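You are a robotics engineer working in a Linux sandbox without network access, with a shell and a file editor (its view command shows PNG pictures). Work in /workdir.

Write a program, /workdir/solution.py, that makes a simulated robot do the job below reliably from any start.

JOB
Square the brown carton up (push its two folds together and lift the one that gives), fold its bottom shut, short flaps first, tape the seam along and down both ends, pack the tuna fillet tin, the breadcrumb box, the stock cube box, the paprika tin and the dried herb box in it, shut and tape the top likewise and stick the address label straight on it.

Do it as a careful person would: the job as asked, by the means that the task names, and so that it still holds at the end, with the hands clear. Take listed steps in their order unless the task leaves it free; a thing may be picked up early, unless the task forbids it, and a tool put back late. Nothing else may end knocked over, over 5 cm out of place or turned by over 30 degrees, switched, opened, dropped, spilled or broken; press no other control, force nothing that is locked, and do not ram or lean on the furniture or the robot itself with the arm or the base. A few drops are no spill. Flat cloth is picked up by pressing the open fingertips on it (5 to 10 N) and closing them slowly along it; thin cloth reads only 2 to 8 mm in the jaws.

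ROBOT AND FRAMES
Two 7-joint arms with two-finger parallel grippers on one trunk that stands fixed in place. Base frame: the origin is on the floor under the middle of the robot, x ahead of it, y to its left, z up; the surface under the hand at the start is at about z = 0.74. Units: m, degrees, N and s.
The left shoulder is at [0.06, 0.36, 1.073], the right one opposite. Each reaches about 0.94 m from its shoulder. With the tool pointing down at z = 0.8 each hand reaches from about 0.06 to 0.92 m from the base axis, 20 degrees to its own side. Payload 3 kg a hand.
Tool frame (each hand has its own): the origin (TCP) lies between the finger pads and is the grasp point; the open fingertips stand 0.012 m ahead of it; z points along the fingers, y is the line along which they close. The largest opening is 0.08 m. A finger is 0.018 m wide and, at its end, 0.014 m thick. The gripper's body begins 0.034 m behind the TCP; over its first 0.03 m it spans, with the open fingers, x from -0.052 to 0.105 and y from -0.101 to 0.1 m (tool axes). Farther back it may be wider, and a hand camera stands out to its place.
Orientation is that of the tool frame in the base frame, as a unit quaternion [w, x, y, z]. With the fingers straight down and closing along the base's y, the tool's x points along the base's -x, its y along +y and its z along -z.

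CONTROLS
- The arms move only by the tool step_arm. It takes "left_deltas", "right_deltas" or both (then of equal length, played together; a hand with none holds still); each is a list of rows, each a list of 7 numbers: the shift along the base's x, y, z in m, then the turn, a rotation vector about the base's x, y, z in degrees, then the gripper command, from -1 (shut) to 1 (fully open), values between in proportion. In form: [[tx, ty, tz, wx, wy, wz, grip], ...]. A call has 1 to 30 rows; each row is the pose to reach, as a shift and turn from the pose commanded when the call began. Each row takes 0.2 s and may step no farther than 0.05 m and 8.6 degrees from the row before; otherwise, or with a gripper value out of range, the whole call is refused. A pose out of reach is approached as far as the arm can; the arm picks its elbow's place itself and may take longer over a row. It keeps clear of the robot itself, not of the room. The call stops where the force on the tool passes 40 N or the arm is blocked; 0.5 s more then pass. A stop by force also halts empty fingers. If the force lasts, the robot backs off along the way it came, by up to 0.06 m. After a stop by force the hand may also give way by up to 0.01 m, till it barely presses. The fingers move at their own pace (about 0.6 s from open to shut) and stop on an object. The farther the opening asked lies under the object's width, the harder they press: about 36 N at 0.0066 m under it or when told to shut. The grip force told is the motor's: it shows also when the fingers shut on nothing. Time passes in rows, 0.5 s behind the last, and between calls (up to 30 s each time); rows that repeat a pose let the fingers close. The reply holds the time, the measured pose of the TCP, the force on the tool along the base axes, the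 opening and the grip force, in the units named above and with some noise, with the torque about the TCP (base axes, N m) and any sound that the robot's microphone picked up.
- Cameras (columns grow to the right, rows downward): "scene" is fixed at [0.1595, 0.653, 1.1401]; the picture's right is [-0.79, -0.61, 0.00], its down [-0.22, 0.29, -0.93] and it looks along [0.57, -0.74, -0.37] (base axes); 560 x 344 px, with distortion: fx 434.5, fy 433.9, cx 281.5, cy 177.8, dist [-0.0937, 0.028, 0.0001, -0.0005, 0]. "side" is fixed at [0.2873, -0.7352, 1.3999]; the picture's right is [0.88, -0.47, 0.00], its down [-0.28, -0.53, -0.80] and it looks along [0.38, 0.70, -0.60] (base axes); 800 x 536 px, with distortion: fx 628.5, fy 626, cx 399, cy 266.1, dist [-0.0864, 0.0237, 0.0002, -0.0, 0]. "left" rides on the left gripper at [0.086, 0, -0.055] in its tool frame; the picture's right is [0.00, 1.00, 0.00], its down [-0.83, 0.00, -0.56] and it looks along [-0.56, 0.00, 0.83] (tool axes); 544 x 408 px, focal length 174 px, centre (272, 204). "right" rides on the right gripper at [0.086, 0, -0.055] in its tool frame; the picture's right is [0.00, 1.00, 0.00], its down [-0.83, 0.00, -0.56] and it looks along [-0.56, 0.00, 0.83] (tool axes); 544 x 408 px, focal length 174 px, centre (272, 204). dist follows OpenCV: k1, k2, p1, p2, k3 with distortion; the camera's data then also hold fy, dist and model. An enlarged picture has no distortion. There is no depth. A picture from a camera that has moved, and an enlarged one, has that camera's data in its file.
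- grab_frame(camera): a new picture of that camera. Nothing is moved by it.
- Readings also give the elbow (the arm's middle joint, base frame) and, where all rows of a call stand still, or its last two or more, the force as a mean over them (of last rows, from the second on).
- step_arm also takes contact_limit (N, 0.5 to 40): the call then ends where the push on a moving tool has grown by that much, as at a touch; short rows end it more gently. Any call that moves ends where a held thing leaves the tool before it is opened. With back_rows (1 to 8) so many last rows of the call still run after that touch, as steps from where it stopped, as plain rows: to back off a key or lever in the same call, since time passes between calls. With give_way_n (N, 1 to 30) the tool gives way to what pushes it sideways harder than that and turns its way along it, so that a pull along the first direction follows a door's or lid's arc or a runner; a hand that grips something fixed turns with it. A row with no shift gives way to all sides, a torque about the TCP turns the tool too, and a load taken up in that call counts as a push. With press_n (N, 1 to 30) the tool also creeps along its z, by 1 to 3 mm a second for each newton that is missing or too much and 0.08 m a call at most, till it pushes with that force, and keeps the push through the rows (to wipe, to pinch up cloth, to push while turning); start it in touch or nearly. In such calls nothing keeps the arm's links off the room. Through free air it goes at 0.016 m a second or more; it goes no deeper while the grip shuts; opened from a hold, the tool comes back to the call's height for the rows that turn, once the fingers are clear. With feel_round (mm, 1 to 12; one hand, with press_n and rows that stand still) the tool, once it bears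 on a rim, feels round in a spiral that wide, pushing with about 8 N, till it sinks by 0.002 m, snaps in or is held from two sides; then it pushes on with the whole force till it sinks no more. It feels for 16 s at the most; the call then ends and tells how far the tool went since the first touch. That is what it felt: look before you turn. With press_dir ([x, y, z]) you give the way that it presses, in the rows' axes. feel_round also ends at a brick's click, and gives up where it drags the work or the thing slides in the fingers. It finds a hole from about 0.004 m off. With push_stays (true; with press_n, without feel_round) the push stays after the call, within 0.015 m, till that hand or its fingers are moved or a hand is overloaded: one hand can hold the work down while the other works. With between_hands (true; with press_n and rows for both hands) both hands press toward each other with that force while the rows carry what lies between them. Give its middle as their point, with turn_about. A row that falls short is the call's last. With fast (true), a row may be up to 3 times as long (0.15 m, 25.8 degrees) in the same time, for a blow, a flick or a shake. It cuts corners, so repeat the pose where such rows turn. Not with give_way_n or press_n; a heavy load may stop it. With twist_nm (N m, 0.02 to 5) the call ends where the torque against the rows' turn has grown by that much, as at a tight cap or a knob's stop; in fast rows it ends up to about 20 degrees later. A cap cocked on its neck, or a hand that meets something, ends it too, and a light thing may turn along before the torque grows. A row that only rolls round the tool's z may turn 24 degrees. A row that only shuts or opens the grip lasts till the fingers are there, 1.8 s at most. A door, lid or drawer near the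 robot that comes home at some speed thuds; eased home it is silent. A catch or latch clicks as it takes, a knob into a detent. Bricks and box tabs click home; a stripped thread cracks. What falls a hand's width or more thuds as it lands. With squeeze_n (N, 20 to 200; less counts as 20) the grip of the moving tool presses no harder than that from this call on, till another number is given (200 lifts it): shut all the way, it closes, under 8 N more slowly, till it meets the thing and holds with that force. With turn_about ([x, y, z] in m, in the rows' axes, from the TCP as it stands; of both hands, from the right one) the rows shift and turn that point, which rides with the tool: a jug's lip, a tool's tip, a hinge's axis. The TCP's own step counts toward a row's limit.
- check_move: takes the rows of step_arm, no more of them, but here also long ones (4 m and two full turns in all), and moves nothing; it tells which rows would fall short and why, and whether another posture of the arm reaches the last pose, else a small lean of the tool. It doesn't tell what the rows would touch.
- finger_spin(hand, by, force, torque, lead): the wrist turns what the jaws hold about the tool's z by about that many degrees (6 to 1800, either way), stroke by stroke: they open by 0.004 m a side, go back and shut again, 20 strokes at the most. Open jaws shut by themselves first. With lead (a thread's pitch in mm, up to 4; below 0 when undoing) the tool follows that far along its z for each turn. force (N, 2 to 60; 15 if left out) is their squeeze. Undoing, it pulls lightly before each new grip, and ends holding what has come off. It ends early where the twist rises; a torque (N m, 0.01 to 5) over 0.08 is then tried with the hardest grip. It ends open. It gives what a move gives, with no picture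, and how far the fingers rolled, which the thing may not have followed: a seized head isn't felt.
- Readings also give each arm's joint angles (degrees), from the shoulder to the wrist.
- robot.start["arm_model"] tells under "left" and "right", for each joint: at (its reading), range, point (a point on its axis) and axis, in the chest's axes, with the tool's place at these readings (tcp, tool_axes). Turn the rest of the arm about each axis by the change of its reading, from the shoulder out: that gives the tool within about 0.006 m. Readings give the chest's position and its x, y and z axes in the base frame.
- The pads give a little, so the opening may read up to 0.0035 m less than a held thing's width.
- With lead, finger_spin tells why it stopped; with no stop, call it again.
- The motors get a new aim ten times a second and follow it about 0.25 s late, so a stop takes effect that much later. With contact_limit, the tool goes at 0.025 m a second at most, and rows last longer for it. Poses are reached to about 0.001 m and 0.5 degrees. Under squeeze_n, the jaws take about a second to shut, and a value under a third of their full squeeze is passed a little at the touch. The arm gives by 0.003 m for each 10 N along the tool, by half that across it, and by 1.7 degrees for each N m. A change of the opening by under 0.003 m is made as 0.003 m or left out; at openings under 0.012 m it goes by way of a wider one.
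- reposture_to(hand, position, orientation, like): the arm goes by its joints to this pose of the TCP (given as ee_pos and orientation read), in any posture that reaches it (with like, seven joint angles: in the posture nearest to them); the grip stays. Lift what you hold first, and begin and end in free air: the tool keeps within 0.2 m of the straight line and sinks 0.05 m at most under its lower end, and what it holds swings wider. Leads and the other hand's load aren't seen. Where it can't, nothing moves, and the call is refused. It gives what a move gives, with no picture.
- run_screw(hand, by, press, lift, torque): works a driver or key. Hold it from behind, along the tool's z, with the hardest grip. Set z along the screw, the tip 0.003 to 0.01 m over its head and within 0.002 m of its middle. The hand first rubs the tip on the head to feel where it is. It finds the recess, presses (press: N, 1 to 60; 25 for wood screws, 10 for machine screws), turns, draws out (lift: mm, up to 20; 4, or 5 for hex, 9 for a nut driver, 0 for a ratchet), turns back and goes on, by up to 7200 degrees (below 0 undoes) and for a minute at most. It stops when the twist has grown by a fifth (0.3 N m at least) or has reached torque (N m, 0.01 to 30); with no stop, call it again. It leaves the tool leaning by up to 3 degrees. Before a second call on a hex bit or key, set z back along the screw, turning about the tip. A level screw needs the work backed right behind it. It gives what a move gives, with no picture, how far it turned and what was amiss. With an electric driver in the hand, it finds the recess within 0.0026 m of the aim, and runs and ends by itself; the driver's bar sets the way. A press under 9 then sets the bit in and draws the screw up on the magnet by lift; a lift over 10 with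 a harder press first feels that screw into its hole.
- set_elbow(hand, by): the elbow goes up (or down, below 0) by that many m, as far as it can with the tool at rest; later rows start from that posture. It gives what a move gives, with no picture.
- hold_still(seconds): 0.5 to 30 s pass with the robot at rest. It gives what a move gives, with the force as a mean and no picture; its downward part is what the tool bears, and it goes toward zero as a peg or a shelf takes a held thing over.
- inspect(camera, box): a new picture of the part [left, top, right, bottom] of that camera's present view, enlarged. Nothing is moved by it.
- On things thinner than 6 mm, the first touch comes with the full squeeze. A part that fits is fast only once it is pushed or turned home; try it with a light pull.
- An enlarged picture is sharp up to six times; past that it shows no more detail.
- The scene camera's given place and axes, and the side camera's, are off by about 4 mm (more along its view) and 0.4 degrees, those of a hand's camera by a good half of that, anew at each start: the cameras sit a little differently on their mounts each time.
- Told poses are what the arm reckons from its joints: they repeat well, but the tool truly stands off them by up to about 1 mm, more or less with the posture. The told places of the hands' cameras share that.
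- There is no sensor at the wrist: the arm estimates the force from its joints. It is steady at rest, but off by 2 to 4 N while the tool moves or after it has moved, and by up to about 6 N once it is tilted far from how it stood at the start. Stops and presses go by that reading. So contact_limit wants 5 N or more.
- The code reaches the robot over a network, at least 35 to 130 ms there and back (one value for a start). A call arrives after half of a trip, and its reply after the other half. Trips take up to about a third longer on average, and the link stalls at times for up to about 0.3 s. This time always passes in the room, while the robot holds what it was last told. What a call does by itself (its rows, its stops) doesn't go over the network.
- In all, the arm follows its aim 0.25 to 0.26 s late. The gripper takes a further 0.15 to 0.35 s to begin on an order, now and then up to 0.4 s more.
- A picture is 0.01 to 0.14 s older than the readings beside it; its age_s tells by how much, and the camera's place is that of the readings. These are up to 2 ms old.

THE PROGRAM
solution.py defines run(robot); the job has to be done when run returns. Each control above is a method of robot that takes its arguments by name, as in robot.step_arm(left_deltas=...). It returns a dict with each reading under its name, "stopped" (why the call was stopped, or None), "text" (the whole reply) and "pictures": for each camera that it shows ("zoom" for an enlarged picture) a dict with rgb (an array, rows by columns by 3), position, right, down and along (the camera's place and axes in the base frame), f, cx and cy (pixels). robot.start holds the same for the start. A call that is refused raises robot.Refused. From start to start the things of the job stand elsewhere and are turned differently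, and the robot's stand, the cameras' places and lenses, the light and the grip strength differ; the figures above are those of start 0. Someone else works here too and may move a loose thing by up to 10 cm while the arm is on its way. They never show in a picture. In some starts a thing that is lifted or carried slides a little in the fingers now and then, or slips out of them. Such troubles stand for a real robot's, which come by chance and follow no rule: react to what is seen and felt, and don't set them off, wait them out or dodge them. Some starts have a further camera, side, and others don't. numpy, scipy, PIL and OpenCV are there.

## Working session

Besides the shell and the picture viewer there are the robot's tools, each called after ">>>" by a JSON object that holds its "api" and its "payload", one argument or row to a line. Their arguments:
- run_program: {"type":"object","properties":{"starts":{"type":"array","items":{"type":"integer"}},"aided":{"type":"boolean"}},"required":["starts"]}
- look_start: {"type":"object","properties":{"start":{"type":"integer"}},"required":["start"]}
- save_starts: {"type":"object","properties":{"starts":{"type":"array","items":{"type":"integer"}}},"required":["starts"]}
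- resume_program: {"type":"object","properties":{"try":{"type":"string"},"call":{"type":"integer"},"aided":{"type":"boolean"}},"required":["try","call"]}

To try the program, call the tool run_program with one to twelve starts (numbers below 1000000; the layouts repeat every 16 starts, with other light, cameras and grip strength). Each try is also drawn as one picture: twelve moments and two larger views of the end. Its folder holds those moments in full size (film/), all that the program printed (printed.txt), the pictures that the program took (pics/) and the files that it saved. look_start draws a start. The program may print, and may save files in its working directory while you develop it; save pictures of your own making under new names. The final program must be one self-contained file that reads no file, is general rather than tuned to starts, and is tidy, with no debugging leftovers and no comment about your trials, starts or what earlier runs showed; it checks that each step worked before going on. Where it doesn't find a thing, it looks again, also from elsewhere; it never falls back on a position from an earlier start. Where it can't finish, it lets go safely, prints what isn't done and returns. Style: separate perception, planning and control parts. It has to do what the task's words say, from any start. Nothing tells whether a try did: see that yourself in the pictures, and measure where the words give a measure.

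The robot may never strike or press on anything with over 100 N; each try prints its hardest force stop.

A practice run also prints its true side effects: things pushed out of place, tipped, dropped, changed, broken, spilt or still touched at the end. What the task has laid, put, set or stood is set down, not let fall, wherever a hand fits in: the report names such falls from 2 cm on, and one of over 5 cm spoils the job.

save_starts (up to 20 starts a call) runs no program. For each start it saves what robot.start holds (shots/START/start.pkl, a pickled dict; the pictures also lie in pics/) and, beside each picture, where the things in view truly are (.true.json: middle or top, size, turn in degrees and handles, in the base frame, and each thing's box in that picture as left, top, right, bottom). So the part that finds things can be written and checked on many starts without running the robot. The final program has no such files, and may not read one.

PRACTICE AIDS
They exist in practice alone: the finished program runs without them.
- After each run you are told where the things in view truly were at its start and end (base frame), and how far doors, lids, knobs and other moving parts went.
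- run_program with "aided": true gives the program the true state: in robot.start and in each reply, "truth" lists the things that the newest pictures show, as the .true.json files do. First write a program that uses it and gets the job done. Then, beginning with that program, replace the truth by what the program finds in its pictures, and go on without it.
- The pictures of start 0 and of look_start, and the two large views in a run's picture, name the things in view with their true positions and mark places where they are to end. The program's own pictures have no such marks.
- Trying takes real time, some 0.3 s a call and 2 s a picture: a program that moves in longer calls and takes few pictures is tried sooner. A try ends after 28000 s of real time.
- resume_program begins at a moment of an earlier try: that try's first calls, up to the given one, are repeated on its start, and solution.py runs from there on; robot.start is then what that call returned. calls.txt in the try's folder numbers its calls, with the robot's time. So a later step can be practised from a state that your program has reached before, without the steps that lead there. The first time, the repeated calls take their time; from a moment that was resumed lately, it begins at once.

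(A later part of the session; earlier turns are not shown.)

```bash
cd /workdir; cat dev/pr.sh; dev/pr.sh 094_start136 90 140 260
```

```text
#!/bin/bash
# pr.sh run_dir_prefix from to [width] [q]: compact log lines
awk -v a=$2 -v b=$3 '{ if (match($0,/\[[0-9]+\]/)) n=substr($0,RSTART+1,RLENGTH-2)+0; if (n>=a && n<=b) print }' /workdir/runs/$1/log.txt | sed -E 's/ +/ /g; s/\[ /[/g; s/([^0-9])0\./\1./g' | ( [ -z "$5" ] && sed -E 's/ q[-0-9,]+//g' || cat ) | cut -c1-${4:-200}
 [90] shut_long_flaps R p[.695 -.39 1.019] F[-1 0 -2] o60 g0 
 [91] locate R p[.644 -.375 1.1 ] F[0 0 -2] o80 g0 
 [92] locate R p[.638 -.373 1.11 ] F[0 0 -1] o80 g0 
 LOCATE [93] seen (.6373,-.2089) yaw 3.8 skew 88.6 flaps [90 90 90 90] s.90 | true None
 [94] search R p[.66 -.51 1.051] F[-1 1 0] o80 g0 
 find_gun [95] Gun(hub=array([.829, -.503, .79 ]), yaw=np.float64(14.120983867791681))
 [96] take_gun R p[.754 -.548 .921] F[-1 0 -2] o50 g0 
 find_gun [97] Gun(hub=array([.829, -.502, .79 ]), yaw=np.float64(14.364482672034686))
 [98] take_gun R p[.765 -.545 .816] F[-1 -2 -1] o50 g0 
 [99] take_gun R p[.764 -.545 .772] F[0 0 2] o50 g0 
 [100] take_gun R p[.764 -.545 .771] F[0 0 1] o22 g40 
 [101] take_gun R p[.765 -.545 .798] F[-3 -1 0] o17 g0 
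 [102] take_gun R p[.765 -.545 .798] F[-3 1 0] o15 g0 stopped in row 1 (right hand): the force on the tool passed its limit at 40 N (the reading
Could not shut and tape the bottom: stopped in row 1 (right hand): the force on the tool passed its limit at 40 N (the readings are from after the stop); the commanded pose is now the measured one.
 [103] let_go L p[.528 -.174 1.004] F[0 0 2] o60 g0 
 [104] let_go R p[.765 -.545 .898] F[0 -1 0] o50 g0 
 [105] let_go L p[.639 .619 1.086] F[1 -1 1] o60 g0 
 [106] let_go L p[.64 .62 1.08] F[0 -1 1] o60 g0 
 [107] let_go R p[.64 -.62 1.079] F[-1 0 1] o50 g0 
 [108] locate L p[.638 -.039 1.109] F[0 1 -1] o80 g0 R p[.637 -.378 1.11 ] F[0 0 0] o80 g0 
 [111] locate L p[.637 .061 1.11 ] F[0 -1 0] o80 g0 
 LOCATE [111] seen (.6365,-.2089) yaw 3.5 skew 88.6 flaps [24 57 74 53] s.75 | true None
 [112] search R p[.66 -.509 1.05 ] F[0 -2 1] o80 g0 
 find_gun [113] Gun(hub=array([.823, -.504, .79 ]), yaw=np.float64(15.276572651761889))
 [114] fold_long_flap L p[.635 -.15 .96 ] F[0 1 0] o60 g0 
 [115] fold_long_flap L p[.638 -.176 .927] F[2 2 4] o60 g0 
 [116] fold_long_flap R p[.689 -.268 .963] F[-1 0 0] o60 g0 
 [117] fold_long_flap R p[.687 -.238 .926] F[-1 -4 5] o60 g0 
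 [118] shut_long_flaps R p[.687 -.237 .925] F[-1 -4 11] o60 g0 
 [119] shut_long_flaps L p[.565 -.211 .928] F[1 0 3] o60 g0 
 [120] shut_long_flaps L p[.565 -.211 .925] F[1 1 12] o60 g0 
 [121] shut_long_flaps R p[.696 -.395 1.019] F[0 0 0] o60 g0 
 [122] locate R p[.643 -.381 1.101] F[0 0 -1] o80 g0 
 [123] locate R p[.636 -.379 1.11 ] F[-1 1 -1] o80 g0 
 LOCATE [124] seen (.6346,-.2111) yaw 3.2 skew 90.4 flaps [90 90 90 89] s.86 | true None
 [125] search R p[.66 -.509 1.051] F[-2 2 0] o80 g0 
 find_gun [126] Gun(hub=array([.823, -.503, .79 ]), yaw=np.float64(15.277054707613159))
 [127] take_gun R p[.75 -.549 .922] F[-2 0 0] o50 g0 
 find_gun [128] Gun(hub=array([.823, -.503, .79 ]), yaw=np.float64(15.331926500357733))
 [129] take_gun R p[.76 -.546 .817] F[-2 0 -1] o50 g0 
 [130] take_gun R p[.759 -.546 .771] F[0 0 1] o50 g0 
 [131] take_gun R p[.759 -.546 .771] F[-1 0 1] o22 g40 
 [132] take_gun R p[.759 -.546 .796] F[-1 0 -4] o22 g40 
 [133] lay_tape R p[.611 -.412 .946] F[0 0 -5] o22 g40 
 [134] lay_tape R p[.641 -.374 .956] F[-1 -1 -6] o22 g40 
 find_seat [135] [.744 -.001 .001]
 [136] lay_tape R p[.799 -.204 1.05 ] F[-1 0 -6] o22 g41 
 find_seat [137] [-.076 -.002 . ]
 [138] roll R p[.79 -.204 1.049] F[1 1 -5] o22 g41 
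 [139] roll R p[.783 -.203 1.049] F[0 1 -5] o22 g40 
 [140] roll R p[.781 -.203 1.049] F[0 1 -5] o22 g40 
```

```bash
cd /workdir; wc -l src/*; cat src/d_control.py
```

```text
   226 src/a_geometry.py
   495 src/b_perception.py
   480 src/c_planning.py
   175 src/d_control.py
   642 src/e_job.py
  2018 total


# =============================================================================
# Control
# =============================================================================

BRISK, GENTLE = 0.04, 0.02                          # metres a row, through free air
EASY_POSTURE = [0, 18, -25, 98, 8, 67, -58]         # joint angles of a parked arm


class Stalled(Exception):
    """A step did not go as it should."""


def expect(condition, complaint):
    if not condition:
        raise Stalled(complaint)


class Arms:
    """Takes the hands through poses and keeps their latest readings."""

    def __init__(self, robot):
        self.robot, self.reading, self.heard = robot, robot.start, ""
        self.aim = {hand: self.pose(hand) for hand in HANDS}
        self.adrift = set()         # hands whose commanded pose is only roughly known

    def pose(self, hand):
        frame = Rotation.from_quat(np.roll(self.reading[f"{hand}_orientation"], -1)).as_matrix()
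        return Pose(np.array(self.reading[f"{hand}_ee_pos"]), frame, self.reading[f"{hand}_opening"])

    def force(self, hand):
        return np.array(self.reading[f"{hand}_wrist_force"])

    def holds(self, hand, width):
        """Whether the fingers press on something of at least this width."""
        return self.reading[f"{hand}_grasp_force"] > 8 and self.pose(hand).opening > width

    def move(self, hand, *poses, **options):
        return self.move_both(*({hand: pose} for pose in poses), **options)

    def shift(self, hand, *shifts, **options):
        return self.move(hand, *(shifted(self.aim[hand], shift) for shift in shifts), **options)

    def grip(self, hand, opening):
        self.move(hand, Pose(opening=opening), rest=4, step=0.01)
        return self.pose(hand).opening

    def hold_down(self, hand, force):
        """Keep a hand pressing on what lies under it."""
        self.move(hand, Pose(), press_n=force, press_dir=[0, 0, -1], push_stays=True, rest=8)

    def move_both(self, *stages, step=BRISK, turn=7.5, rest=0, **options):
        """Go through stages of poses by hand; tells whether a touch that was asked for ended the move."""
        rows = self.rows(stages, step, turn)
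        rows += rows[-1:] * rest
        self.heard = ""
        while rows:
            count = next((i for i, row in enumerate(rows[:30]) for hand, pose in row.items()
                          if np.linalg.norm(turn_between(self.aim[hand].frame, pose.frame)) > 160), 30)
            if self.play(rows[:count], options):
                return True
            rows = rows[count:]
        if step >= BRISK and not options:
            for hand in self.adrift & set(stages[0]):
                self.take_measured(hand)
                self.adrift.remove(hand)
        return False

    def rows(self, stages, step, turn):
        now, rows = {hand: self.aim[hand] for hand in stages[0]}, []
        for stage in stages:
            goal = {hand: Pose(*(old if new is None else new for old, new in zip(now[hand], stage[hand]))) for hand in now}
            spans = {hand: np.array([np.r_[pose.point, attitude(hand, pose.frame)] for pose in (now[hand], goal[hand])])
                     for hand in now}
            count = int(max(max(np.linalg.norm(change[:3]) / step, (np.linalg.norm(change[3:6]) + abs(change[6])) / turn)
                            for change in (end - start for start, end in spans.values())) + 0.999) or 1
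            for index in range(1, count + 1):
                between = {hand: start + (end - start) * index / count for hand, (start, end) in spans.items()}
                rows.append({hand: Pose(values[:3], frame_of(values[3:]), goal[hand].opening)
                             for hand, values in between.items()})
            now = goal
        return rows

    def play(self, rows, options):
        deltas = {f"{hand}_deltas": [[*map(float, row[hand].point - self.aim[hand].point),
                                      *map(float, turn_between(self.aim[hand].frame, row[hand].frame)),
                                      float(np.clip(2 * row[hand].opening / OPEN - 1, -1, 1))] for row in rows]
                  for hand in rows[0]}
        taken = self.order("step_arm", **deltas, **options)
        text, stopped = self.reading["text"], self.reading["stopped"]
        self.heard += "".join(line for line in text.splitlines() if line.startswith("heard"))
        self.aim.update(rows[-1])
        doubtful = not taken or "out of reach" in text
        short = doubtful and any(np.linalg.norm(self.pose(hand).point - self.aim[hand].point) > 0.004 for hand in rows[0])
        hands = [hand for hand in HANDS if hand in rows[0] or f"({hand} hand)" in (stopped or "")]
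        if stopped or short or "press_n" in options:
            for hand in hands:
                self.take_measured(hand)
        if stopped or doubtful or "press_n" in options:
            self.adrift.update(hands)
        expect(not short, "a pose was not reached")
        expect(not stopped or "contact_limit" in options and "left the tool" not in stopped, stopped)
        return bool(stopped)

    def order(self, control, **arguments):
        """Call a control and keep its readings; tells whether it took the call."""
        try:
            self.reading = getattr(self.robot, control)(**arguments)
            return True
        except self.robot.Refused:
            self.reading = self.robot.hold_still(seconds=0.5)
            return False

    def park(self, hand):
        """Take a hand out of the way, and its arm back to an easy posture if the shoulder has swung round."""
        if np.linalg.norm(self.aim[hand].point - parked(hand).point) > 0.005:
            self.travel({hand: parked(hand)})
        if np.abs(np.subtract(self.reading[f"{hand}_joint angles"], EASY_POSTURE)).max() > 35:
            point, frame, _ = self.aim[hand]
            self.order("reposture_to", hand=hand, position=point.tolist(), like=EASY_POSTURE,
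                       orientation=np.roll(Rotation.from_matrix(frame).as_quat(), 1).tolist())
            self.take_measured(hand)

    def back_off(self, hand):
        """Draw a hand back from whatever it touches."""
        back = -self.aim[hand].frame[:, 2]
        if self.aim[hand].point[2] < CRUISE - 0.03:
            self.move(hand, *(within_reach(hand, shifted(self.aim[hand], shift))
                              for shift in (back * 0.01 + Z * 0.005, back * 0.07 + Z * 0.03)), step=GENTLE)

    def take_measured(self, hand):
        self.aim[hand] = self.pose(hand)._replace(opening=self.aim[hand].opening)

    def travel(self, goals, height=CRUISE):
        """Up to a height that clears what stands about, across, and down to these poses by hand."""
        def raised(hand, pose):
            return within_reach(hand, pose._replace(point=at_height(pose.point, max(pose.point[2], height))))

        self.move_both({hand: raised(hand, self.aim[hand]) for hand in goals},
                       {hand: raised(hand, goal) for hand, goal in goals.items()}, goals)


class Eyes:
    """Takes pictures with the cameras on the hands."""
    FINGER_ROW = 0.6        # share of the picture's height that lies above the fingers

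    def __init__(self, arms):
        self.arms = arms
        self.mounts = {hand: np.zeros(6) for hand in HANDS}
        self.gains, self.first = {}, {}

    def wide(self, hand):
        picture = self.arms.robot.grab_frame(camera=hand)["pictures"][hand]
        if hand not in self.gains:
            self.gains[hand] = white_balance(picture)
        view = View(picture, self.gains[hand], self.mounts[hand])
        self.first.setdefault(hand, (view, self.arms.pose(hand)))
        return view

    def zoom(self, hand, points, margin=0.0):
        """An enlarged picture that takes in these points and a margin round them."""
        if hand not in self.first:
            self.wide(hand)
        (view, then), now = self.first[hand], self.arms.pose(hand)
        points = (points[:, None] + CORNERS * [margin, margin, 0]).reshape(-1, 3)
        pixels = view.pixels(then.point + (points - now.point) @ now.frame @ then.frame.T)
        full = np.array(view.shape[::-1])
        low, high = np.clip([pixels.min(axis=0) - 6, pixels.max(axis=0) + 6], 0, full)
        size = full * np.clip(np.max((high - low) / full), 1 / 5, 1)
        corner = (low + high - size) / 2
        corner[1] = min(corner[1], max(high[1], self.FINGER_ROW * full[1]) - size[1])
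        corner = np.clip(corner, 0, full - size)
        box = [int(round(value)) for value in (*corner, *(corner + size))]
        return View(self.arms.robot.inspect(camera=hand, box=box)["pictures"]["zoom"], self.gains[hand], self.mounts[hand])
```

```bash
cd /workdir; sed -n 1,330p src/e_job.py
```

```text
# =============================================================================
# The job
# =============================================================================

class Job:
    """The steps of the job. Each begins with a look, so that it can be tried again."""

    def __init__(self, robot):
        self.arms = Arms(robot)
        self.eyes = Eyes(self.arms)
        self.mat = self.card = self.carton = self.views = self.label = self.clutter = None
        self.gun = self.gun_home = self.seat = self.hanging = None
        self.goods = dict.fromkeys(GOODS)       # those still to be packed, as last seen
        self.taped = False                      # whether the upper flaps are

    def steps(self):
        return [("look the bench over", self.survey),
                ("square the carton up", self.square_up),
                ("stand the carton on end", self.stand_up),
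                ("fold the bottom's short flaps", self.fold_short_flaps),
                ("shut and tape the bottom", self.seal),
                ("turn the carton over", self.turn_over),
                ("spread the top's long flaps", self.open_top),
                *((f"pack the {name}", partial(self.pack, name)) for name in GOODS),
                ("fold the top's short flaps", self.fold_short_flaps),
                ("shut and tape the top", self.seal),
                ("lay the label on the carton", self.lay_label),
                ("press the label down", self.press_label)]

    # ---- looking --------------------------------------------------------------------------------

    def survey(self):
        for y in (-0.3, -0.5, -0.15):
            self.arms.travel({"left": above("left", 0.6, y + 0.45), "right": above("right", 0.6, y)})
            views = [self.eyes.wide(hand) for hand in HANDS]
            self.mat = find_mat(views[1])
            if self.mat is not None:
                break
        expect(self.mat is not None, "the mat is not to be seen")
        self.arms.travel({hand: beside(hand, work_spot(self.mat)) for hand in HANDS})
        views += [self.eyes.zoom(hand, mat_box(self.mat).corners(), 0.025) for hand in HANDS]
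        self.eyes.mounts, self.mat = calibrate_mounts(views, HANDS * 2, self.mat)
        self.card, self.clutter = find_card(views[1], self.mat), Clutter(self.mat)
        self.look_for_gun()
        expect(self.look_at_goods("label"), "the label is not to be seen")

    def search(self, hand, places, reach, find):
        """Look at the bench round each place in turn, until the thing is found."""
        for x, y in places:
            self.arms.travel({hand: above(hand, min(x - 0.04, 0.68), y)})
            found = find(self.eyes.zoom(hand, Box(np.array([x, y, TABLE + 0.04]), 0, (*reach, 0.08)).corners()))
            if found is not None:
                return found
        return None

    def look_for_gun(self):
        places = [(0.7, self.mat[1] - offset) for offset in (0.33, 0.22, 0.42, 0.1)]
        gun = self.search("right", places, (0.42, 0.3), find_gun)
        expect(gun, "the tape gun is not to be seen")
        self.gun = gun

    def look_at_goods(self, wanted):
        """Note where the goods, the label and the clutter are; gives the wanted thing, if it shows from anywhere."""
        def note(view):
            found = {name: find_good(view, name, name == wanted) for name in self.goods}
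            self.goods.update({name: box for name, box in found.items() if box})
            found["label"] = find_label(view, LABEL_HEIGHT)
            self.label = found["label"] or self.label
            if self.label:
                carton = carton_boxes(self.carton) if self.carton and not self.carton.lying else []
                self.clutter.update(view, [*filter(None, self.goods.values()), *label_boxes(self.label), mat_box(self.mat), *carton])
            return found[wanted]

        places = [(x, self.mat[1] + offset) for x, offset in ((0.73, 0.35), (0.66, 0.28), (0.73, 0.48), (0.6, 0.45))]
        return self.search("left", places, (0.44, 0.44), note)

    def obstacles(self, but=None):
        goods = [box for name, box in self.goods.items() if name != but]
        return list(filter(None, [self.card, self.clutter, *gun_boxes(self.gun), *label_boxes(self.label), *goods]))

    def locate(self, guess, unsure=(), hands=HANDS, skew_spread=3, others=()):
        """Find the carton, which has about this shape or one of the others, from beside it."""
        for margin, aside in ((0.06 if others else 0.008, 0), (0.1, 0), (0.1, -0.06)):
            self.arms.move_both({hand: beside(hand, guess.centre + X * aside) for hand in hands})
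            self.views = [self.eyes.zoom(hand, carton_strokes(guess)[:, 0], margin) for hand in hands]
            carton, support = max((find_carton(self.views, shape, self.mat, unsure, skew_spread) for shape in (guess, *others)),
                                  key=lambda found: found[1])
            if support > 0.55 and np.linalg.norm(carton.centre - guess.centre) < margin + 0.03:
                break
        if "left" in hands:
            self.arms.shift("left", Y * 0.1)
        expect(support > 0.55, "the carton is not to be seen as it should be")
        self.carton = carton
        return carton

    def locate_flat(self):
        for x, margin in ((0.62, 0.045), (0.56, 0.12), (0.68, 0.12)):
            self.arms.travel({"right": above("right", x, self.mat[1])})
            views = [self.eyes.zoom("right", mat_box(self.mat).corners(), margin)]
            guess = place_carton(views, Carton(*self.mat[:2], -90, FLAT_SKEW, lying=True), self.mat, 60)
            self.carton, support = fit_carton(views, guess, 0.1, 0.1)
            if support > 0.5:
                return self.carton
        raise Stalled("the flat carton is not to be seen")

    # ---- squaring up ----------------------------------------------------------------------------

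    def square_up(self):
        if self.carton and self.carton.skew > 62:
            return
        goal = plan_squaring(self.mat, self.obstacles())
        merit = partial(squaring_merit, mat=self.mat, obstacles=self.obstacles())
        for slides in range(6):
            flat = self.locate_flat()
            near = np.linalg.norm(flat.centre - goal.centre) < 0.015 and abs(flat.yaw - goal.yaw) < 2.5 + 0.5 * slides
            if near and merit(flat) > merit(goal) - 0.003 * (1 + slides):
                break
            self.slide_flat(flat, goal)
        else:
            raise Stalled("the flat carton does not slide into place")
        arms, path = self.arms, Squaring(flat)
        apart = path.both(FLAT_SKEW, -0.013)
        arms.travel({hand: shifted(pose, Z * 0.012) for hand, pose in apart.items()})
        arms.move_both(apart, path.both(FLAT_SKEW, 0.016), step=0.004, rest=2)
        arms.move_both(*(path.both(angle, 0.016) for angle in (4, 6, 8, 10, 13, 16, 20)), step=0.003)
        expect(-arms.force("left") @ flat.along > 12, "the fold does not rise")
        arms.move_both(*(path.both(angle, np.interp(angle, (66, 72), (0.004, 0.002)), np.interp(angle, (66, 84), (0, 0.005)))
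                         for angle in range(24, 85, 6)), step=0.01, rest=1)
        arms.shift("left", Z * 0.003 - flat.along * 0.012, Z * 0.1 - flat.along * 0.05)
        arms.travel({"left": beside("left", flat.centre + Y * 0.1)})
        # Card springs back, so the folds are bent well past square.
        arms.move("right", *(path.right(angle, 0, np.interp(angle, (100, 125), (0.005, 0.007)))
                             for angle in (*range(90, 130, 6), 134)), step=0.015, rest=1)
        arms.move("right", *(path.right(angle, 0, np.interp(angle, (100, 125), (-0.003, 0.005)))
                             for angle in range(128, 73, -6)), step=0.015, rest=1)
        arms.shift("right", flat.along * 0.03 + Z * 0.05, flat.along * 0.03 + Z * 0.15)
        expect(self.locate(path.result(76), skew_spread=8).skew > 62, "the carton does not stay open")

    def slide_flat(self, flat, goal):
        arms = self.arms
        arms.travel({"right": Pose(at_height(flat.centre, MAT + 0.028), down(flat.yaw + 90), OPEN)})
        arms.move("right", Pose(), press_n=6, rest=8)
        arms.move("right", *sliding(flat, goal, self.mat, arms.aim["right"].point[2]), press_n=6, step=0.01, turn=2)
        arms.shift("right", Z * 0.1)

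    def stand_up(self):
        """Take the carton by a flap and stand it on the work spot."""
        arms, carton = self.arms, self.carton
        goal = Carton(*work_spot(self.mat)[:2], 6, carton.skew, on_flaps=True)
        if np.linalg.norm(carton.centre - goal.centre) < 0.025 and abs(carton.yaw - goal.yaw) < 10:
            return
        grasp = pinch(carton, upper_hinge(carton), 60) if carton.lying else standing(carton)
        back = -grasp.frame[:, 2]
        under = np.cross(grasp.frame[:, 2], carton.along) * carton.lying
        arms.travel({"left": beside("left", goal.centre + Y * 0.15),
                     "right": shifted(grasp, back * 0.08 + Z * 0.06)._replace(opening=OPEN)})
        arms.move("right", shifted(grasp, under * 0.015 + back * 0.05), shifted(grasp, under * 0.015))
        arms.move("right", shifted(grasp, under * 0.01)._replace(opening=0.03), grasp._replace(opening=SHUT), step=0.003, rest=3)
        try:
            expect(arms.pose("right").opening > 0.0015, "the fingers miss the flap")
            arms.move("right", *(standing_up(carton) if carton.lying else [shifted(grasp, Z * 0.04)]))
            arms.move("right", shifted(standing(goal), Z * 0.025), rest=1)
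            arms.move("right", shifted(standing(goal), -Z * 0.008), step=0.004, contact_limit=8)
        finally:
            arms.grip("right", 0.04)
        arms.shift("right", Z * 0.07)
        arms.park("right")
        self.locate(goal)

    # ---- flaps ----------------------------------------------------------------------------------

    def spread_long_flaps(self, angle):
        """Bend both long flaps outward, so that a hand has room between them."""
        def fingers(angle, radius, gap=0.0):
            return {hand: spreading(self.carton, hand, angle, radius, gap) for hand in HANDS}

        inside = fingers(0, 0.058, 0.012)
        self.arms.move_both({hand: shifted(pose, Z * 0.055) for hand, pose in inside.items()}, inside)
        self.arms.move_both(*(fingers(bend, np.interp(bend, (60, 70), (0.058, 0.05))) for bend in (*range(0, angle, 10), angle)),
                            step=0.008, rest=1)
        sprung = 0.55 * (angle - 8)
        self.arms.move_both(*(fingers(bend, 0.055) for bend in np.arange(angle - 10, sprung - 20, -10)), step=0.015)
        self.arms.move_both({hand: shifted(self.arms.aim[hand], Z * 0.08 + Y * SIDE[hand] * 0.02) for hand in HANDS})
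        self.locate(self.carton.with_folds(left=-sprung, right=-sprung), HANDS)

    def open_top(self):
        self.spread_long_flaps(165)
        expect(max(self.carton.fold(hand) for hand in HANDS) < -70, "the long flaps do not stay spread")

    def fold_short_flaps(self):
        self.locate(self.carton, WALLS)
        if max(self.carton.fold(hand) for hand in HANDS) > -25:
            self.spread_long_flaps(80)
        for name in ("near", "far"):
            carton, start = self.carton, self.carton.fold(name)
            if start > 48:
                continue
            tips = [folding_short(carton, name, angle)
                    for angle in (start, *(a for a in (5, 10, 15, 22, *range(30, 101, 10)) if a > start + 2))]
            self.arms.move("right", shifted(tips[0], Z * 0.04), shifted(tips[0], Z * 0.008), rest=2)
            self.arms.move("right", *tips, step=0.006)
            self.arms.move("right", *(folding_short(carton, name, angle) for angle in (110, 120, 125)),
                           step=0.005, rest=1, contact_limit=18)
            self.arms.move("right", *(folding_short(carton, name, angle) for angle in range(110, 49, -10)), step=0.012)
            self.arms.shift("right", Z * 0.09)
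            self.locate(replace(carton.with_folds(**{name: 62}), skew=max(carton.skew, 86)), [name])
            expect(self.carton.fold(name) > 48, f"the {name} flap does not stay folded")

    def fold_long_flap(self, hand, offset=0.0):
        carton, start = self.carton, self.carton.fold(hand)
        outward = carton.wall(hand)[1]
        behind = folding_long(carton, hand, start - 21, offset)
        self.arms.move(hand, shifted(behind, Z * 0.12 + outward * 0.06), shifted(behind, outward * 0.05), behind)
        self.arms.move(hand, *(folding_long(carton, hand, angle, offset) for angle in np.arange(90, start - 15, -10)[::-1]),
                       step=0.009, rest=1)

    def shut_long_flaps(self):
        """Fold the long flaps over the short ones; the left hand ends holding both down at the near end."""
        arms, carton = self.arms, self.carton
        if carton.fold("right") < 0:
            hold = holding_short(carton)
            arms.move("right", shifted(hold, Z * 0.1), shifted(hold, Z * 0.045))
            arms.move("right", hold, step=0.008, rest=1)
            self.fold_long_flap("left")
            arms.shift("right", Z * 0.12, Z * 0.12 - carton.across * 0.15)
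        else:
            self.fold_long_flap("left")
        self.fold_long_flap("right", 0.05)
        arms.move("right", folding_long(carton, "right", 96, 0.05), step=0.004)
        arms.move("left", on_lid(carton, -0.04, 0.027, 0.002), on_lid(carton, -0.06, 0.02, 0.002, 20),
                  on_lid(carton, -0.07, 0, 0.002, 45), step=0.01, turn=4)
        arms.move("left", on_lid(carton, -0.07, 0, -0.006, 45), step=0.004, rest=1)
        arms.shift("right", Z * 0.05 - carton.across * 0.05, Z * 0.1 - carton.across * 0.16)

    # ---- taping ---------------------------------------------------------------------------------

    def seal(self):
        self.return_gun()
        if min(self.carton.fold(hand) for hand in HANDS) < 65 or not self.looks_taped():
            self.shut_long_flaps()
            for _ in range(3):
                if self.use_gun():
                    break
                self.arms.hold_down("left", 12)
            self.arms.shift("left", (Z + Y) * 0.05, Z * 0.12 + Y * 0.12)
            self.return_gun()
            expect(self.looks_taped(), "the tape does not cover the seam and both ends")
        self.taped = True

    def use_gun(self):
        """Tape the flaps that the left hand holds down; tells whether the gun got to the end."""
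        self.locate(replace(self.carton, flaps=(90,) * 4), hands=["right"])
        self.take_gun()
        try:
            self.lay_tape()
            return True
        except Stalled as trouble:
            print(f"Trying again: {trouble}.")
            return False
        finally:
            self.put_gun_down()

    def looks_taped(self):
        carton = self.locate(replace(self.carton, flaps=(90,) * 4))
        taped = seam_is_taped(self.views, carton)
        for name in ("near", "far") if taped else ():
            self.arms.travel({"right": over_end(carton, name)}, carton.lid[2] + 0.15)
            wall = Box(carton.wall(name)[0] + Z * 0.02, carton.yaw, (0.03, WIDTH, DEPTH))
            taped &= end_is_taped(self.eyes.zoom("right", wall.corners()), carton, name)
        self.arms.park("right")
        return taped

    def return_gun(self):
        """If the gun has been moved, see that it lies where it was taken from."""
        for _ in range(3) if self.gun_home else ():
            self.look_for_gun()
            if np.linalg.norm(self.gun.hub - self.gun_home.hub) < 0.025 and abs(self.gun.yaw - self.gun_home.yaw) < 12:
                self.gun_home = None
                break
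            self.take_gun()
            self.put_gun_down()
        expect(self.gun_home is None, "the tape gun is not back in its place")

    def take_gun(self):
        arms = self.arms
        self.look_for_gun()
        for _ in range(6):
            seen, grasp = self.gun, gun_grasp(self.gun)
            arms.travel({"right": shifted(grasp, Z * 0.15 - heading(seen.yaw) * 0.01)})
            gun = find_gun(self.eyes.zoom("right", Box(seen.hub - heading(seen.yaw) * 0.05, seen.yaw, (0.24, 0.2, 0)).corners()))
            if gun is None or np.linalg.norm(gun.hub - seen.hub) > 0.01:
                self.look_for_gun()
                continue
            self.gun, grasp = gun, gun_grasp(gun)
            arms.move("right", shifted(grasp, Z * 0.045))
            if not arms.move("right", grasp, step=0.004, contact_limit=10) and 0.016 < arms.grip("right", SHUT) < 0.027:
                self.gun_home = self.gun_home or gun
                with suppress(Stalled):
                    arms.shift("right", *(Z * height for height in (0.004, 0.012, SKIM)), step=GENTLE, rest=1)
                if self.holds_gun():
                    return
            arms.grip("right", grasp.opening)
        raise Stalled("the tape gun cannot be grasped")

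    def holds_gun(self):
        return self.arms.holds("right", 0.016)

    def look_at_seat(self):
        self.seat = find_seat(self.eyes.wide("right"), self.arms.pose("right"))
        return self.seat

    def gun_sits_well(self):
        return self.look_at_seat() is not None and self.seat.slide < 0.025

    def check_seat(self):
        expect(self.gun_sits_well(), "the tape gun has slipped")
        self.hanging = self.arms.force("right")

    def put_gun_down(self):
        """Lay the gun where it was taken from, or take the hand away if it has fallen."""
        arms, rest, swing = self.arms, gun_grasp(self.gun_home), gun_swing(self.carton)
        for _ in range(3):
            with suppress(Stalled):
                if arms.aim["right"].frame[2, 2] > -0.1:
                    self.withdraw_gun(swing[-1])
                upright = arms.aim["right"].frame[2, 2] + 0.01
                if self.holds_gun():
                    self.skim([pose for pose in swing[::-1] if pose.frame[2, 2] < upright])
```

```bash
cd /workdir; sed -n 330,642p src/e_job.py
```

```text
                    self.skim([pose for pose in swing[::-1] if pose.frame[2, 2] < upright])
                    self.skim([shifted(rest, Z * SKIM)._replace(opening=SHUT)])
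                break
        if self.holds_gun():
            arms.move("right", Pose(at_height(arms.aim["right"].point, rest.point[2] - 0.003)), step=0.004, contact_limit=12)
        arms.grip("right", rest.opening)
        arms.travel({"right": Pose(at_height(arms.aim["right"].point, CRUISE), rest.frame)})

    def withdraw_gun(self, side):
        """Take the hanging gun off the carton, and across to the side without lowering it."""
        arms, carton = self.arms, self.carton
        along = (arms.aim["right"].point - carton.centre) @ carton.along
        if along > END and self.holds_gun():
            self.skim(round_corner(carton)[:1])
        else:
            off = shifted(arms.aim["right"], carton.along * 0.012 * np.sign(along) + Z * 0.012)
            aside = shifted(off, carton.across * min((side.point - off.point) @ carton.across, 0))
            arms.move("right", within_reach("right", off), within_reach("right", aside), step=GENTLE)

    def skim(self, poses):
        """Take the gun through these poses, as it sits in the fingers now."""
        seat = self.look_at_seat() or Seat(0, 0, 0)
        self.arms.move("right", *(seated(pose, seat) for pose in poses), step=GENTLE)

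    def roll(self, *places, step=0.005):
        """Take the roller through these places; tells whether tape came off the roll."""
        self.arms.move("right", *(seated(rolling(self.carton, *place), self.seat) for place in places), step=step, turn=4)
        expect("thud" not in self.arms.heard, "the tape gun has slipped")
        return "rip" in self.arms.heard

    def start_strip(self, place, inward, depth):
        """Ease the roller against the card until it lays tape or bears down firmly; gives the place to roll on from."""
        for travelled in np.arange(0, depth, 0.002):
            if self.roll(np.add(place, np.multiply(inward, travelled))):
                return np.add(place, np.multiply(inward, travelled + 0.001))
            if (self.arms.force("right") - self.hanging)[2] > 10:
                return np.add(place, np.multiply(inward, travelled - 0.001))
        raise Stalled("the tape does not take")

    def roll_along_top(self, place, until, lean):
        """Roll toward the robot, bearing down more wherever the roll falls silent."""
        silent, count = 0.0, int((place[0] - until) / 0.012) + 1
        stride = np.array([until - place[0], 0, lean - place[2]]) / count
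        for _ in range(count):
            place = place + stride
            silent = 0.0 if self.roll(place, step=0.007) else silent - stride[0]
            if silent > 0.03:
                place, silent = self.start_strip(place, (0, -1, 0), 0.008), 0.0
        return place

    def lay_tape(self):
        """Up the far wall, along the seam, down the near wall, and cut."""
        arms, carton = self.arms, self.carton
        arms.move("right", *gun_swing(carton), step=GENTLE)
        self.check_seat()
        arms.move("right", *(seated(pose, self.seat) for pose in round_corner(carton)), step=0.01)
        self.check_seat()
        self.roll((END + 0.022, -0.04, 5), step=GENTLE)
        along, _, _ = self.start_strip((END + 0.014, -0.04, 5), (-1, 0, 0), 0.022)
        self.roll((along, -0.04, 5), (along, -0.027, 5))
        if not self.roll((along, -0.009, 5)):
            along, _, _ = self.start_strip((along - 0.001, -0.009, 5), (-1, 0, 0), 0.008)
        self.roll((along, -0.007, 5), (along + 0.009, -0.002, 5))
        self.check_seat()
        self.roll((along + 0.006, 0.013, 10), (END, 0.017, 15), (END - 0.012, 0.017, 25))
        place = self.start_strip((END - 0.012, 0.015, 25), (0, -1, 0), 0.022)
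        place = self.roll_along_top(place, 0.02, 25)
        side = on_lid(carton, 0.02, 0.055, 0.004)
        arms.shift("left", Z * 0.02, Z * 0.05 + carton.across * 0.1)
        arms.move("left", shifted(side, Z * 0.03 + carton.across * 0.06), side)
        arms.hold_down("left", 14)
        place = self.roll_along_top(place, -0.04, 50)
        _, height, _ = self.roll_along_top(place, 0.004 - END, 50)
        self.roll((0.004 - END, height + 0.009, 50), (-END - 0.02, height + 0.009, 50),
                  (-END - 0.029, 0.004, 50), (-END - 0.029, -0.018, 50))
        along, _, _ = self.start_strip((-END - 0.021, -0.018, 50), (1, 0, 0), 0.024)
        if not self.roll((along, -0.012, 50), (along, -0.043, 50)):
            along, _, _ = self.start_strip((along + 0.001, -0.043, 50), (1, 0, 0), 0.008)
        for lean in range(46, 25, -4):
            self.roll((along, -0.043, lean))
            if "snap" in arms.heard:
                break
        self.roll((along - 0.035, -0.043, lean), step=0.01)

    # ---- turning over ---------------------------------------------------------------------------

    def turn_over(self):
        carton, spot = self.carton, work_spot(self.mat)
        if not carton.on_flaps:
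            return
        on_end = spot + X * 0.01 + Z * (END - BOARD / 2)
        self.turn_quarter(carton.centre - carton.along * 0.03, carton.yaw, -50, on_end + Z * 0.03)
        upright = Carton(*spot[:2], 0, 180 - carton.skew)
        self.turn_quarter(on_end + [-0.024, 0, 0.04], 0, -80, upright.centre + [0.04, 0, 0.0255])
        self.carton, self.taped = upright, False
        self.locate(upright, WALLS)

    def turn_quarter(self, start, yaw, roll, goal):
        """Clamp the long walls at one point, tip the carton away from the robot, and set that point down at the goal."""
        def raised(poses, height):
            return {hand: shifted(pose, Z * height) for hand, pose in poses.items()}

        arms, squeeze, lift = self.arms, -0.004, MAT + 0.195
        arms.move_both(raised(clamping(start, yaw, roll, 0.045), 0.08), clamping(start, yaw, roll, 0.016))
        arms.move_both(clamping(start, yaw, roll, squeeze), step=0.005, rest=1)
        expect((arms.force("left") - arms.force("right"))[1] > 6, "the hands do not meet the carton")
        arms.move_both(*(clamping(at_height(start + (goal - start) * share, lift), yaw * (1 - share), roll + 90 * share, squeeze)
                         for share in np.linspace(0, 1, 7)), clamping(goal + Z * 0.01, 0, roll + 90, squeeze), step=0.02, turn=5)
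        arms.move_both(clamping(goal, 0, roll + 90, squeeze), clamping(goal, 0, roll + 90, 0.012), step=0.004)
        arms.move_both(raised(clamping(goal, 0, roll + 90, 0.047), 0.08))

    # ---- packing --------------------------------------------------------------------------------

    def pack(self, name):
        spot, tried = work_spot(self.mat), []
        for _ in range(10):
            kind, plan = self.approach(name, tried)
            if plan and kind == "drag":
                self.drag(plan)
            elif plan:
                self.transfer(plan, kind == "pack")
                if kind == "pack" and self.shows_inside(name, plan.hand):
                    break
            elif self.shows_inside(name, "right"):
                break
            else:
                self.shove(spot[1] - 0.1 if self.carton.y > spot[1] - 0.05 else spot[1])
                tried.clear()
        else:
            raise Stalled("it does not get into the carton")
        if abs(self.carton.y - spot[1]) > 0.03:
            self.shove(spot[1])
        del self.goods[name]
        for hand in () if self.goods else HANDS:
            self.arms.park(hand)

    def approach(self, name, tried):
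        """Hover over a thing with a move for it that has not been tried; gives its kind and poses, if there is one."""
        look_round = True
        for _ in range(6):
            if look_round:
                self.arms.park("right")
                if not self.look_at_goods(name):
                    break
            box = self.goods[name]
            kind, plan = plan_packing(name, box, self.carton, self.obstacles(but=name) + carton_boxes(self.carton), tried)
            if plan is None:
                break
            try:
                seen = self.look_closely(name, plan)
            except Stalled:
                seen = None
            shift = np.linalg.norm(seen.centre - box.centre) if seen else 1.0
            if shift < 0.006 and seen.size == box.size:
                tried.append(plan)
                seen = replace(seen, yaw=box.yaw + wrap(seen.yaw - box.yaw, 180))
                return kind, plan._replace(grasp=carried(plan.grasp, box, seen))
            if seen is None:
                tried.append(plan)
            self.goods[name], look_round = seen or box, shift > 0.025
        return None, None

    def look_closely(self, name, plan):
        box = self.goods[name]
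        self.arms.park(OTHER[plan.hand])
        self.arms.travel({plan.hand: within_reach(plan.hand, shifted(plan.grasp, -plan.grasp.frame[:, 2] * 0.11))}, CARRY + 0.06)
        return find_good(self.eyes.zoom(plan.hand, replace(box, size=tuple(np.add(box.size, (0.05, 0.05, 0)))).corners()), name, True)

    def shows_inside(self, name, hand):
        self.arms.park(OTHER[hand])
        frame = self.arms.aim[hand].frame if self.arms.aim[hand].frame[2, 2] < -0.99 else down()
        self.arms.travel({hand: within_reach(hand, peering(self.carton, frame))}, CARRY + 0.04)
        return lies_in(self.eyes.zoom(hand, self.carton.panels()[::3, 0], 0.04), self.carton, name)

    def shove(self, y):
        """Slide the open carton aside, to get at what lies under its flap, or back."""
        arms, path = self.arms, shoving(self.carton, y)
        arms.park("left")
        arms.travel({"right": shifted(path[0], Z * 0.045)})
        expect(not arms.move("right", path[0], step=0.004, contact_limit=10), "the hand does not fit between the flaps")
        arms.move("right", *path[1:], step=0.008)
        arms.shift("right", Z * 0.12)
        self.locate(replace(self.carton, y=y, yaw=0))

    def drag(self, plan):
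        arms, (_, hand, press, release) = self.arms, plan
        back = -press.frame[:, 2]
        try:
            arms.move(hand, shifted(press, back * 0.05))
            expect(not arms.move(hand, shifted(press, back * 0.02), shifted(press, Z * 0.005), step=0.004, contact_limit=10),
                   "the hand lands on something")
            arms.move(hand, Pose(), press_n=5, press_dir=[0, 0, -1], rest=6)
            arms.move(hand, Pose(at_height(release.point, arms.aim[hand].point[2])), press_n=5, press_dir=[0, 0, -1], step=0.008)
        except Stalled as trouble:
            print(f"Trying again: {trouble}.")
        arms.back_off(hand)

    def transfer(self, plan, inside):
        """Pick a thing up and set it down, or back where it was if the way is barred."""
        arms, (_, hand, grasp, release) = self.arms, plan
        try:
            self.pick(hand, grasp)
            self.put(hand, release, inside)
        except Stalled as trouble:
            print(f"Trying again: {trouble}.")
            if arms.holds(hand, 0.018):
                self.put(hand, grasp, False)
                self.locate(self.carton, WALLS)
            arms.back_off(hand)

    def pick(self, hand, grasp):
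        arms, back = self.arms, -grasp.frame[:, 2]
        arms.move(hand, shifted(grasp, back * 0.05))
        expect(not arms.move(hand, grasp, step=0.004, contact_limit=10), "the fingers land on something")
        expect(arms.grip(hand, SHUT) > 0.018, "the fingers shut on nothing")
        arms.move(hand, Pose(grasp.point + Z * 0.01), Pose(grasp.point + Z * 0.01 + back * 0.07), step=GENTLE)

    def put(self, hand, release, inside):
        arms = self.arms
        over = Pose(at_height(release.point, max(CARRY, release.point[2] + 0.03)), release.frame)
        arms.travel({hand: shifted(over, self.carton.across * 0.16) if inside else over}, CARRY)
        arms.move(hand, over, Pose(at_height(over.point, 0.88) if inside else release.point + Z * 0.015))
        arms.move(hand, Pose(release.point), step=0.005, contact_limit=10)
        expect(not inside or arms.pose(hand).point[2] < self.carton.lid[2], "the hand does not fit between the flaps")
        arms.grip(hand, release.opening - 0.004)
        arms.move(hand, Pose(release.point - release.frame[:, 2] * 0.11))

    # ---- label ----------------------------------------------------------------------------------

    def lay_label(self):
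        if self.label is None and self.label_on_lid():
            return
        arms, carton, path = self.arms, self.carton, laying_label(self.carton)
        arms.park("right")
        if self.look_at_goods("label"):
            self.take_label()
        expect(self.label is None, "the label is not to be seen")      # once taken, it clings to a finger
        arms.travel({"left": shifted(path[0], Z * 0.04 - carton.along * 0.018)._replace(opening=SHUT)}, carton.lid[2] + 0.15)
        arms.move("left", *path, step=0.005, turn=3, rest=3)
        arms.grip("left", 0.012)
        arms.shift("left", -carton.along * 0.03, step=0.003)
        arms.shift("left", Z * 0.05 - carton.along * 0.06, step=0.01)
        expect(self.label_on_lid(), "the label does not lie on the carton")

    def take_label(self):
        arms, grasp, ahead = self.arms, label_grasp(self.label), heading(self.label.yaw)
        arms.travel({"left": shifted(grasp, Z * 0.06 - ahead * 0.08)})
        arms.move("left", shifted(grasp, -ahead * 0.04))
        arms.move("left", grasp, step=0.008, rest=1)
        arms.grip("left", SHUT)
        self.label = None
        arms.shift("left", Z * 0.01 - ahead * 0.02, Z * 0.04 - ahead * 0.05, Z * 0.1 - ahead * 0.1, step=0.006)

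    def label_on_lid(self):
        self.arms.park("left")
        for back in (0, 0.05):
            self.arms.travel({"right": above("right", self.carton.x - back, self.carton.y)})
            label = find_label(self.eyes.zoom("right", carton_strokes(self.carton)[:, 0]), self.carton.lid[2])
            if label:
                return label
        return None

    def press_label(self):
        """Dab the label down along its length; a wipe would drag the carton."""
        arms, carton = self.arms, self.carton
        for along in (0.04, 0, -0.04):
            dab = Pose(label_place(carton) + carton.along * along + Z * TIP, down(carton.yaw), 0.03)
            arms.travel({"right": shifted(dab, Z * 0.01)}, carton.lid[2] + 0.03)
            arms.move("right", shifted(dab, -Z * 0.003), step=0.004, rest=1)
        label = self.label_on_lid()
        expect(label and abs(label.yaw - carton.yaw) < 6, "the label does not lie straight on the carton")

    # ---- when a step stalls ---------------------------------------------------------------------

    def attempt(self, title, step):
        """Try a step up to three times; tells whether it was done."""
        for tries in range(3):
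            try:
                if tries:
                    self.take_stock()
                step()
                return True
            except Stalled as trouble:
                print(f"Could not {title}: {trouble}.")
                self.let_go()
        return False

    def let_go(self):
        for move, hand in product((self.arms.back_off, self.arms.park), HANDS):
            with suppress(Stalled):
                move(hand)

    def take_stock(self):
        """See how the carton was left."""
        known = self.carton
        if known and known.lying:
            upended = [Carton(*work_spot(self.mat)[:2], yaw, 75, on_flaps=True) for yaw in (-75, 0)]
            self.locate(known, skew_spread=8, others=[*upended, *(replace(known, skew=skew) for skew in range(15, 80, 15))])
        elif known and self.taped:
            self.locate(known, others=[Carton(*work_spot(self.mat)[:2], 0)] if known.on_flaps else [])
        elif known:
            self.locate(known, WALLS, others=[replace(known, flaps=(62, 30, 62, 30))])


def run(robot):
    job = Job(robot)
    steps = job.steps()
    for index, (title, step) in enumerate(steps):
        if not job.attempt(title, step):
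            print("Not done: " + "; ".join(title for title, _ in steps[index:]) + ".")
            return
    job.let_go()
    print("The carton is packed, taped and labelled.")
```

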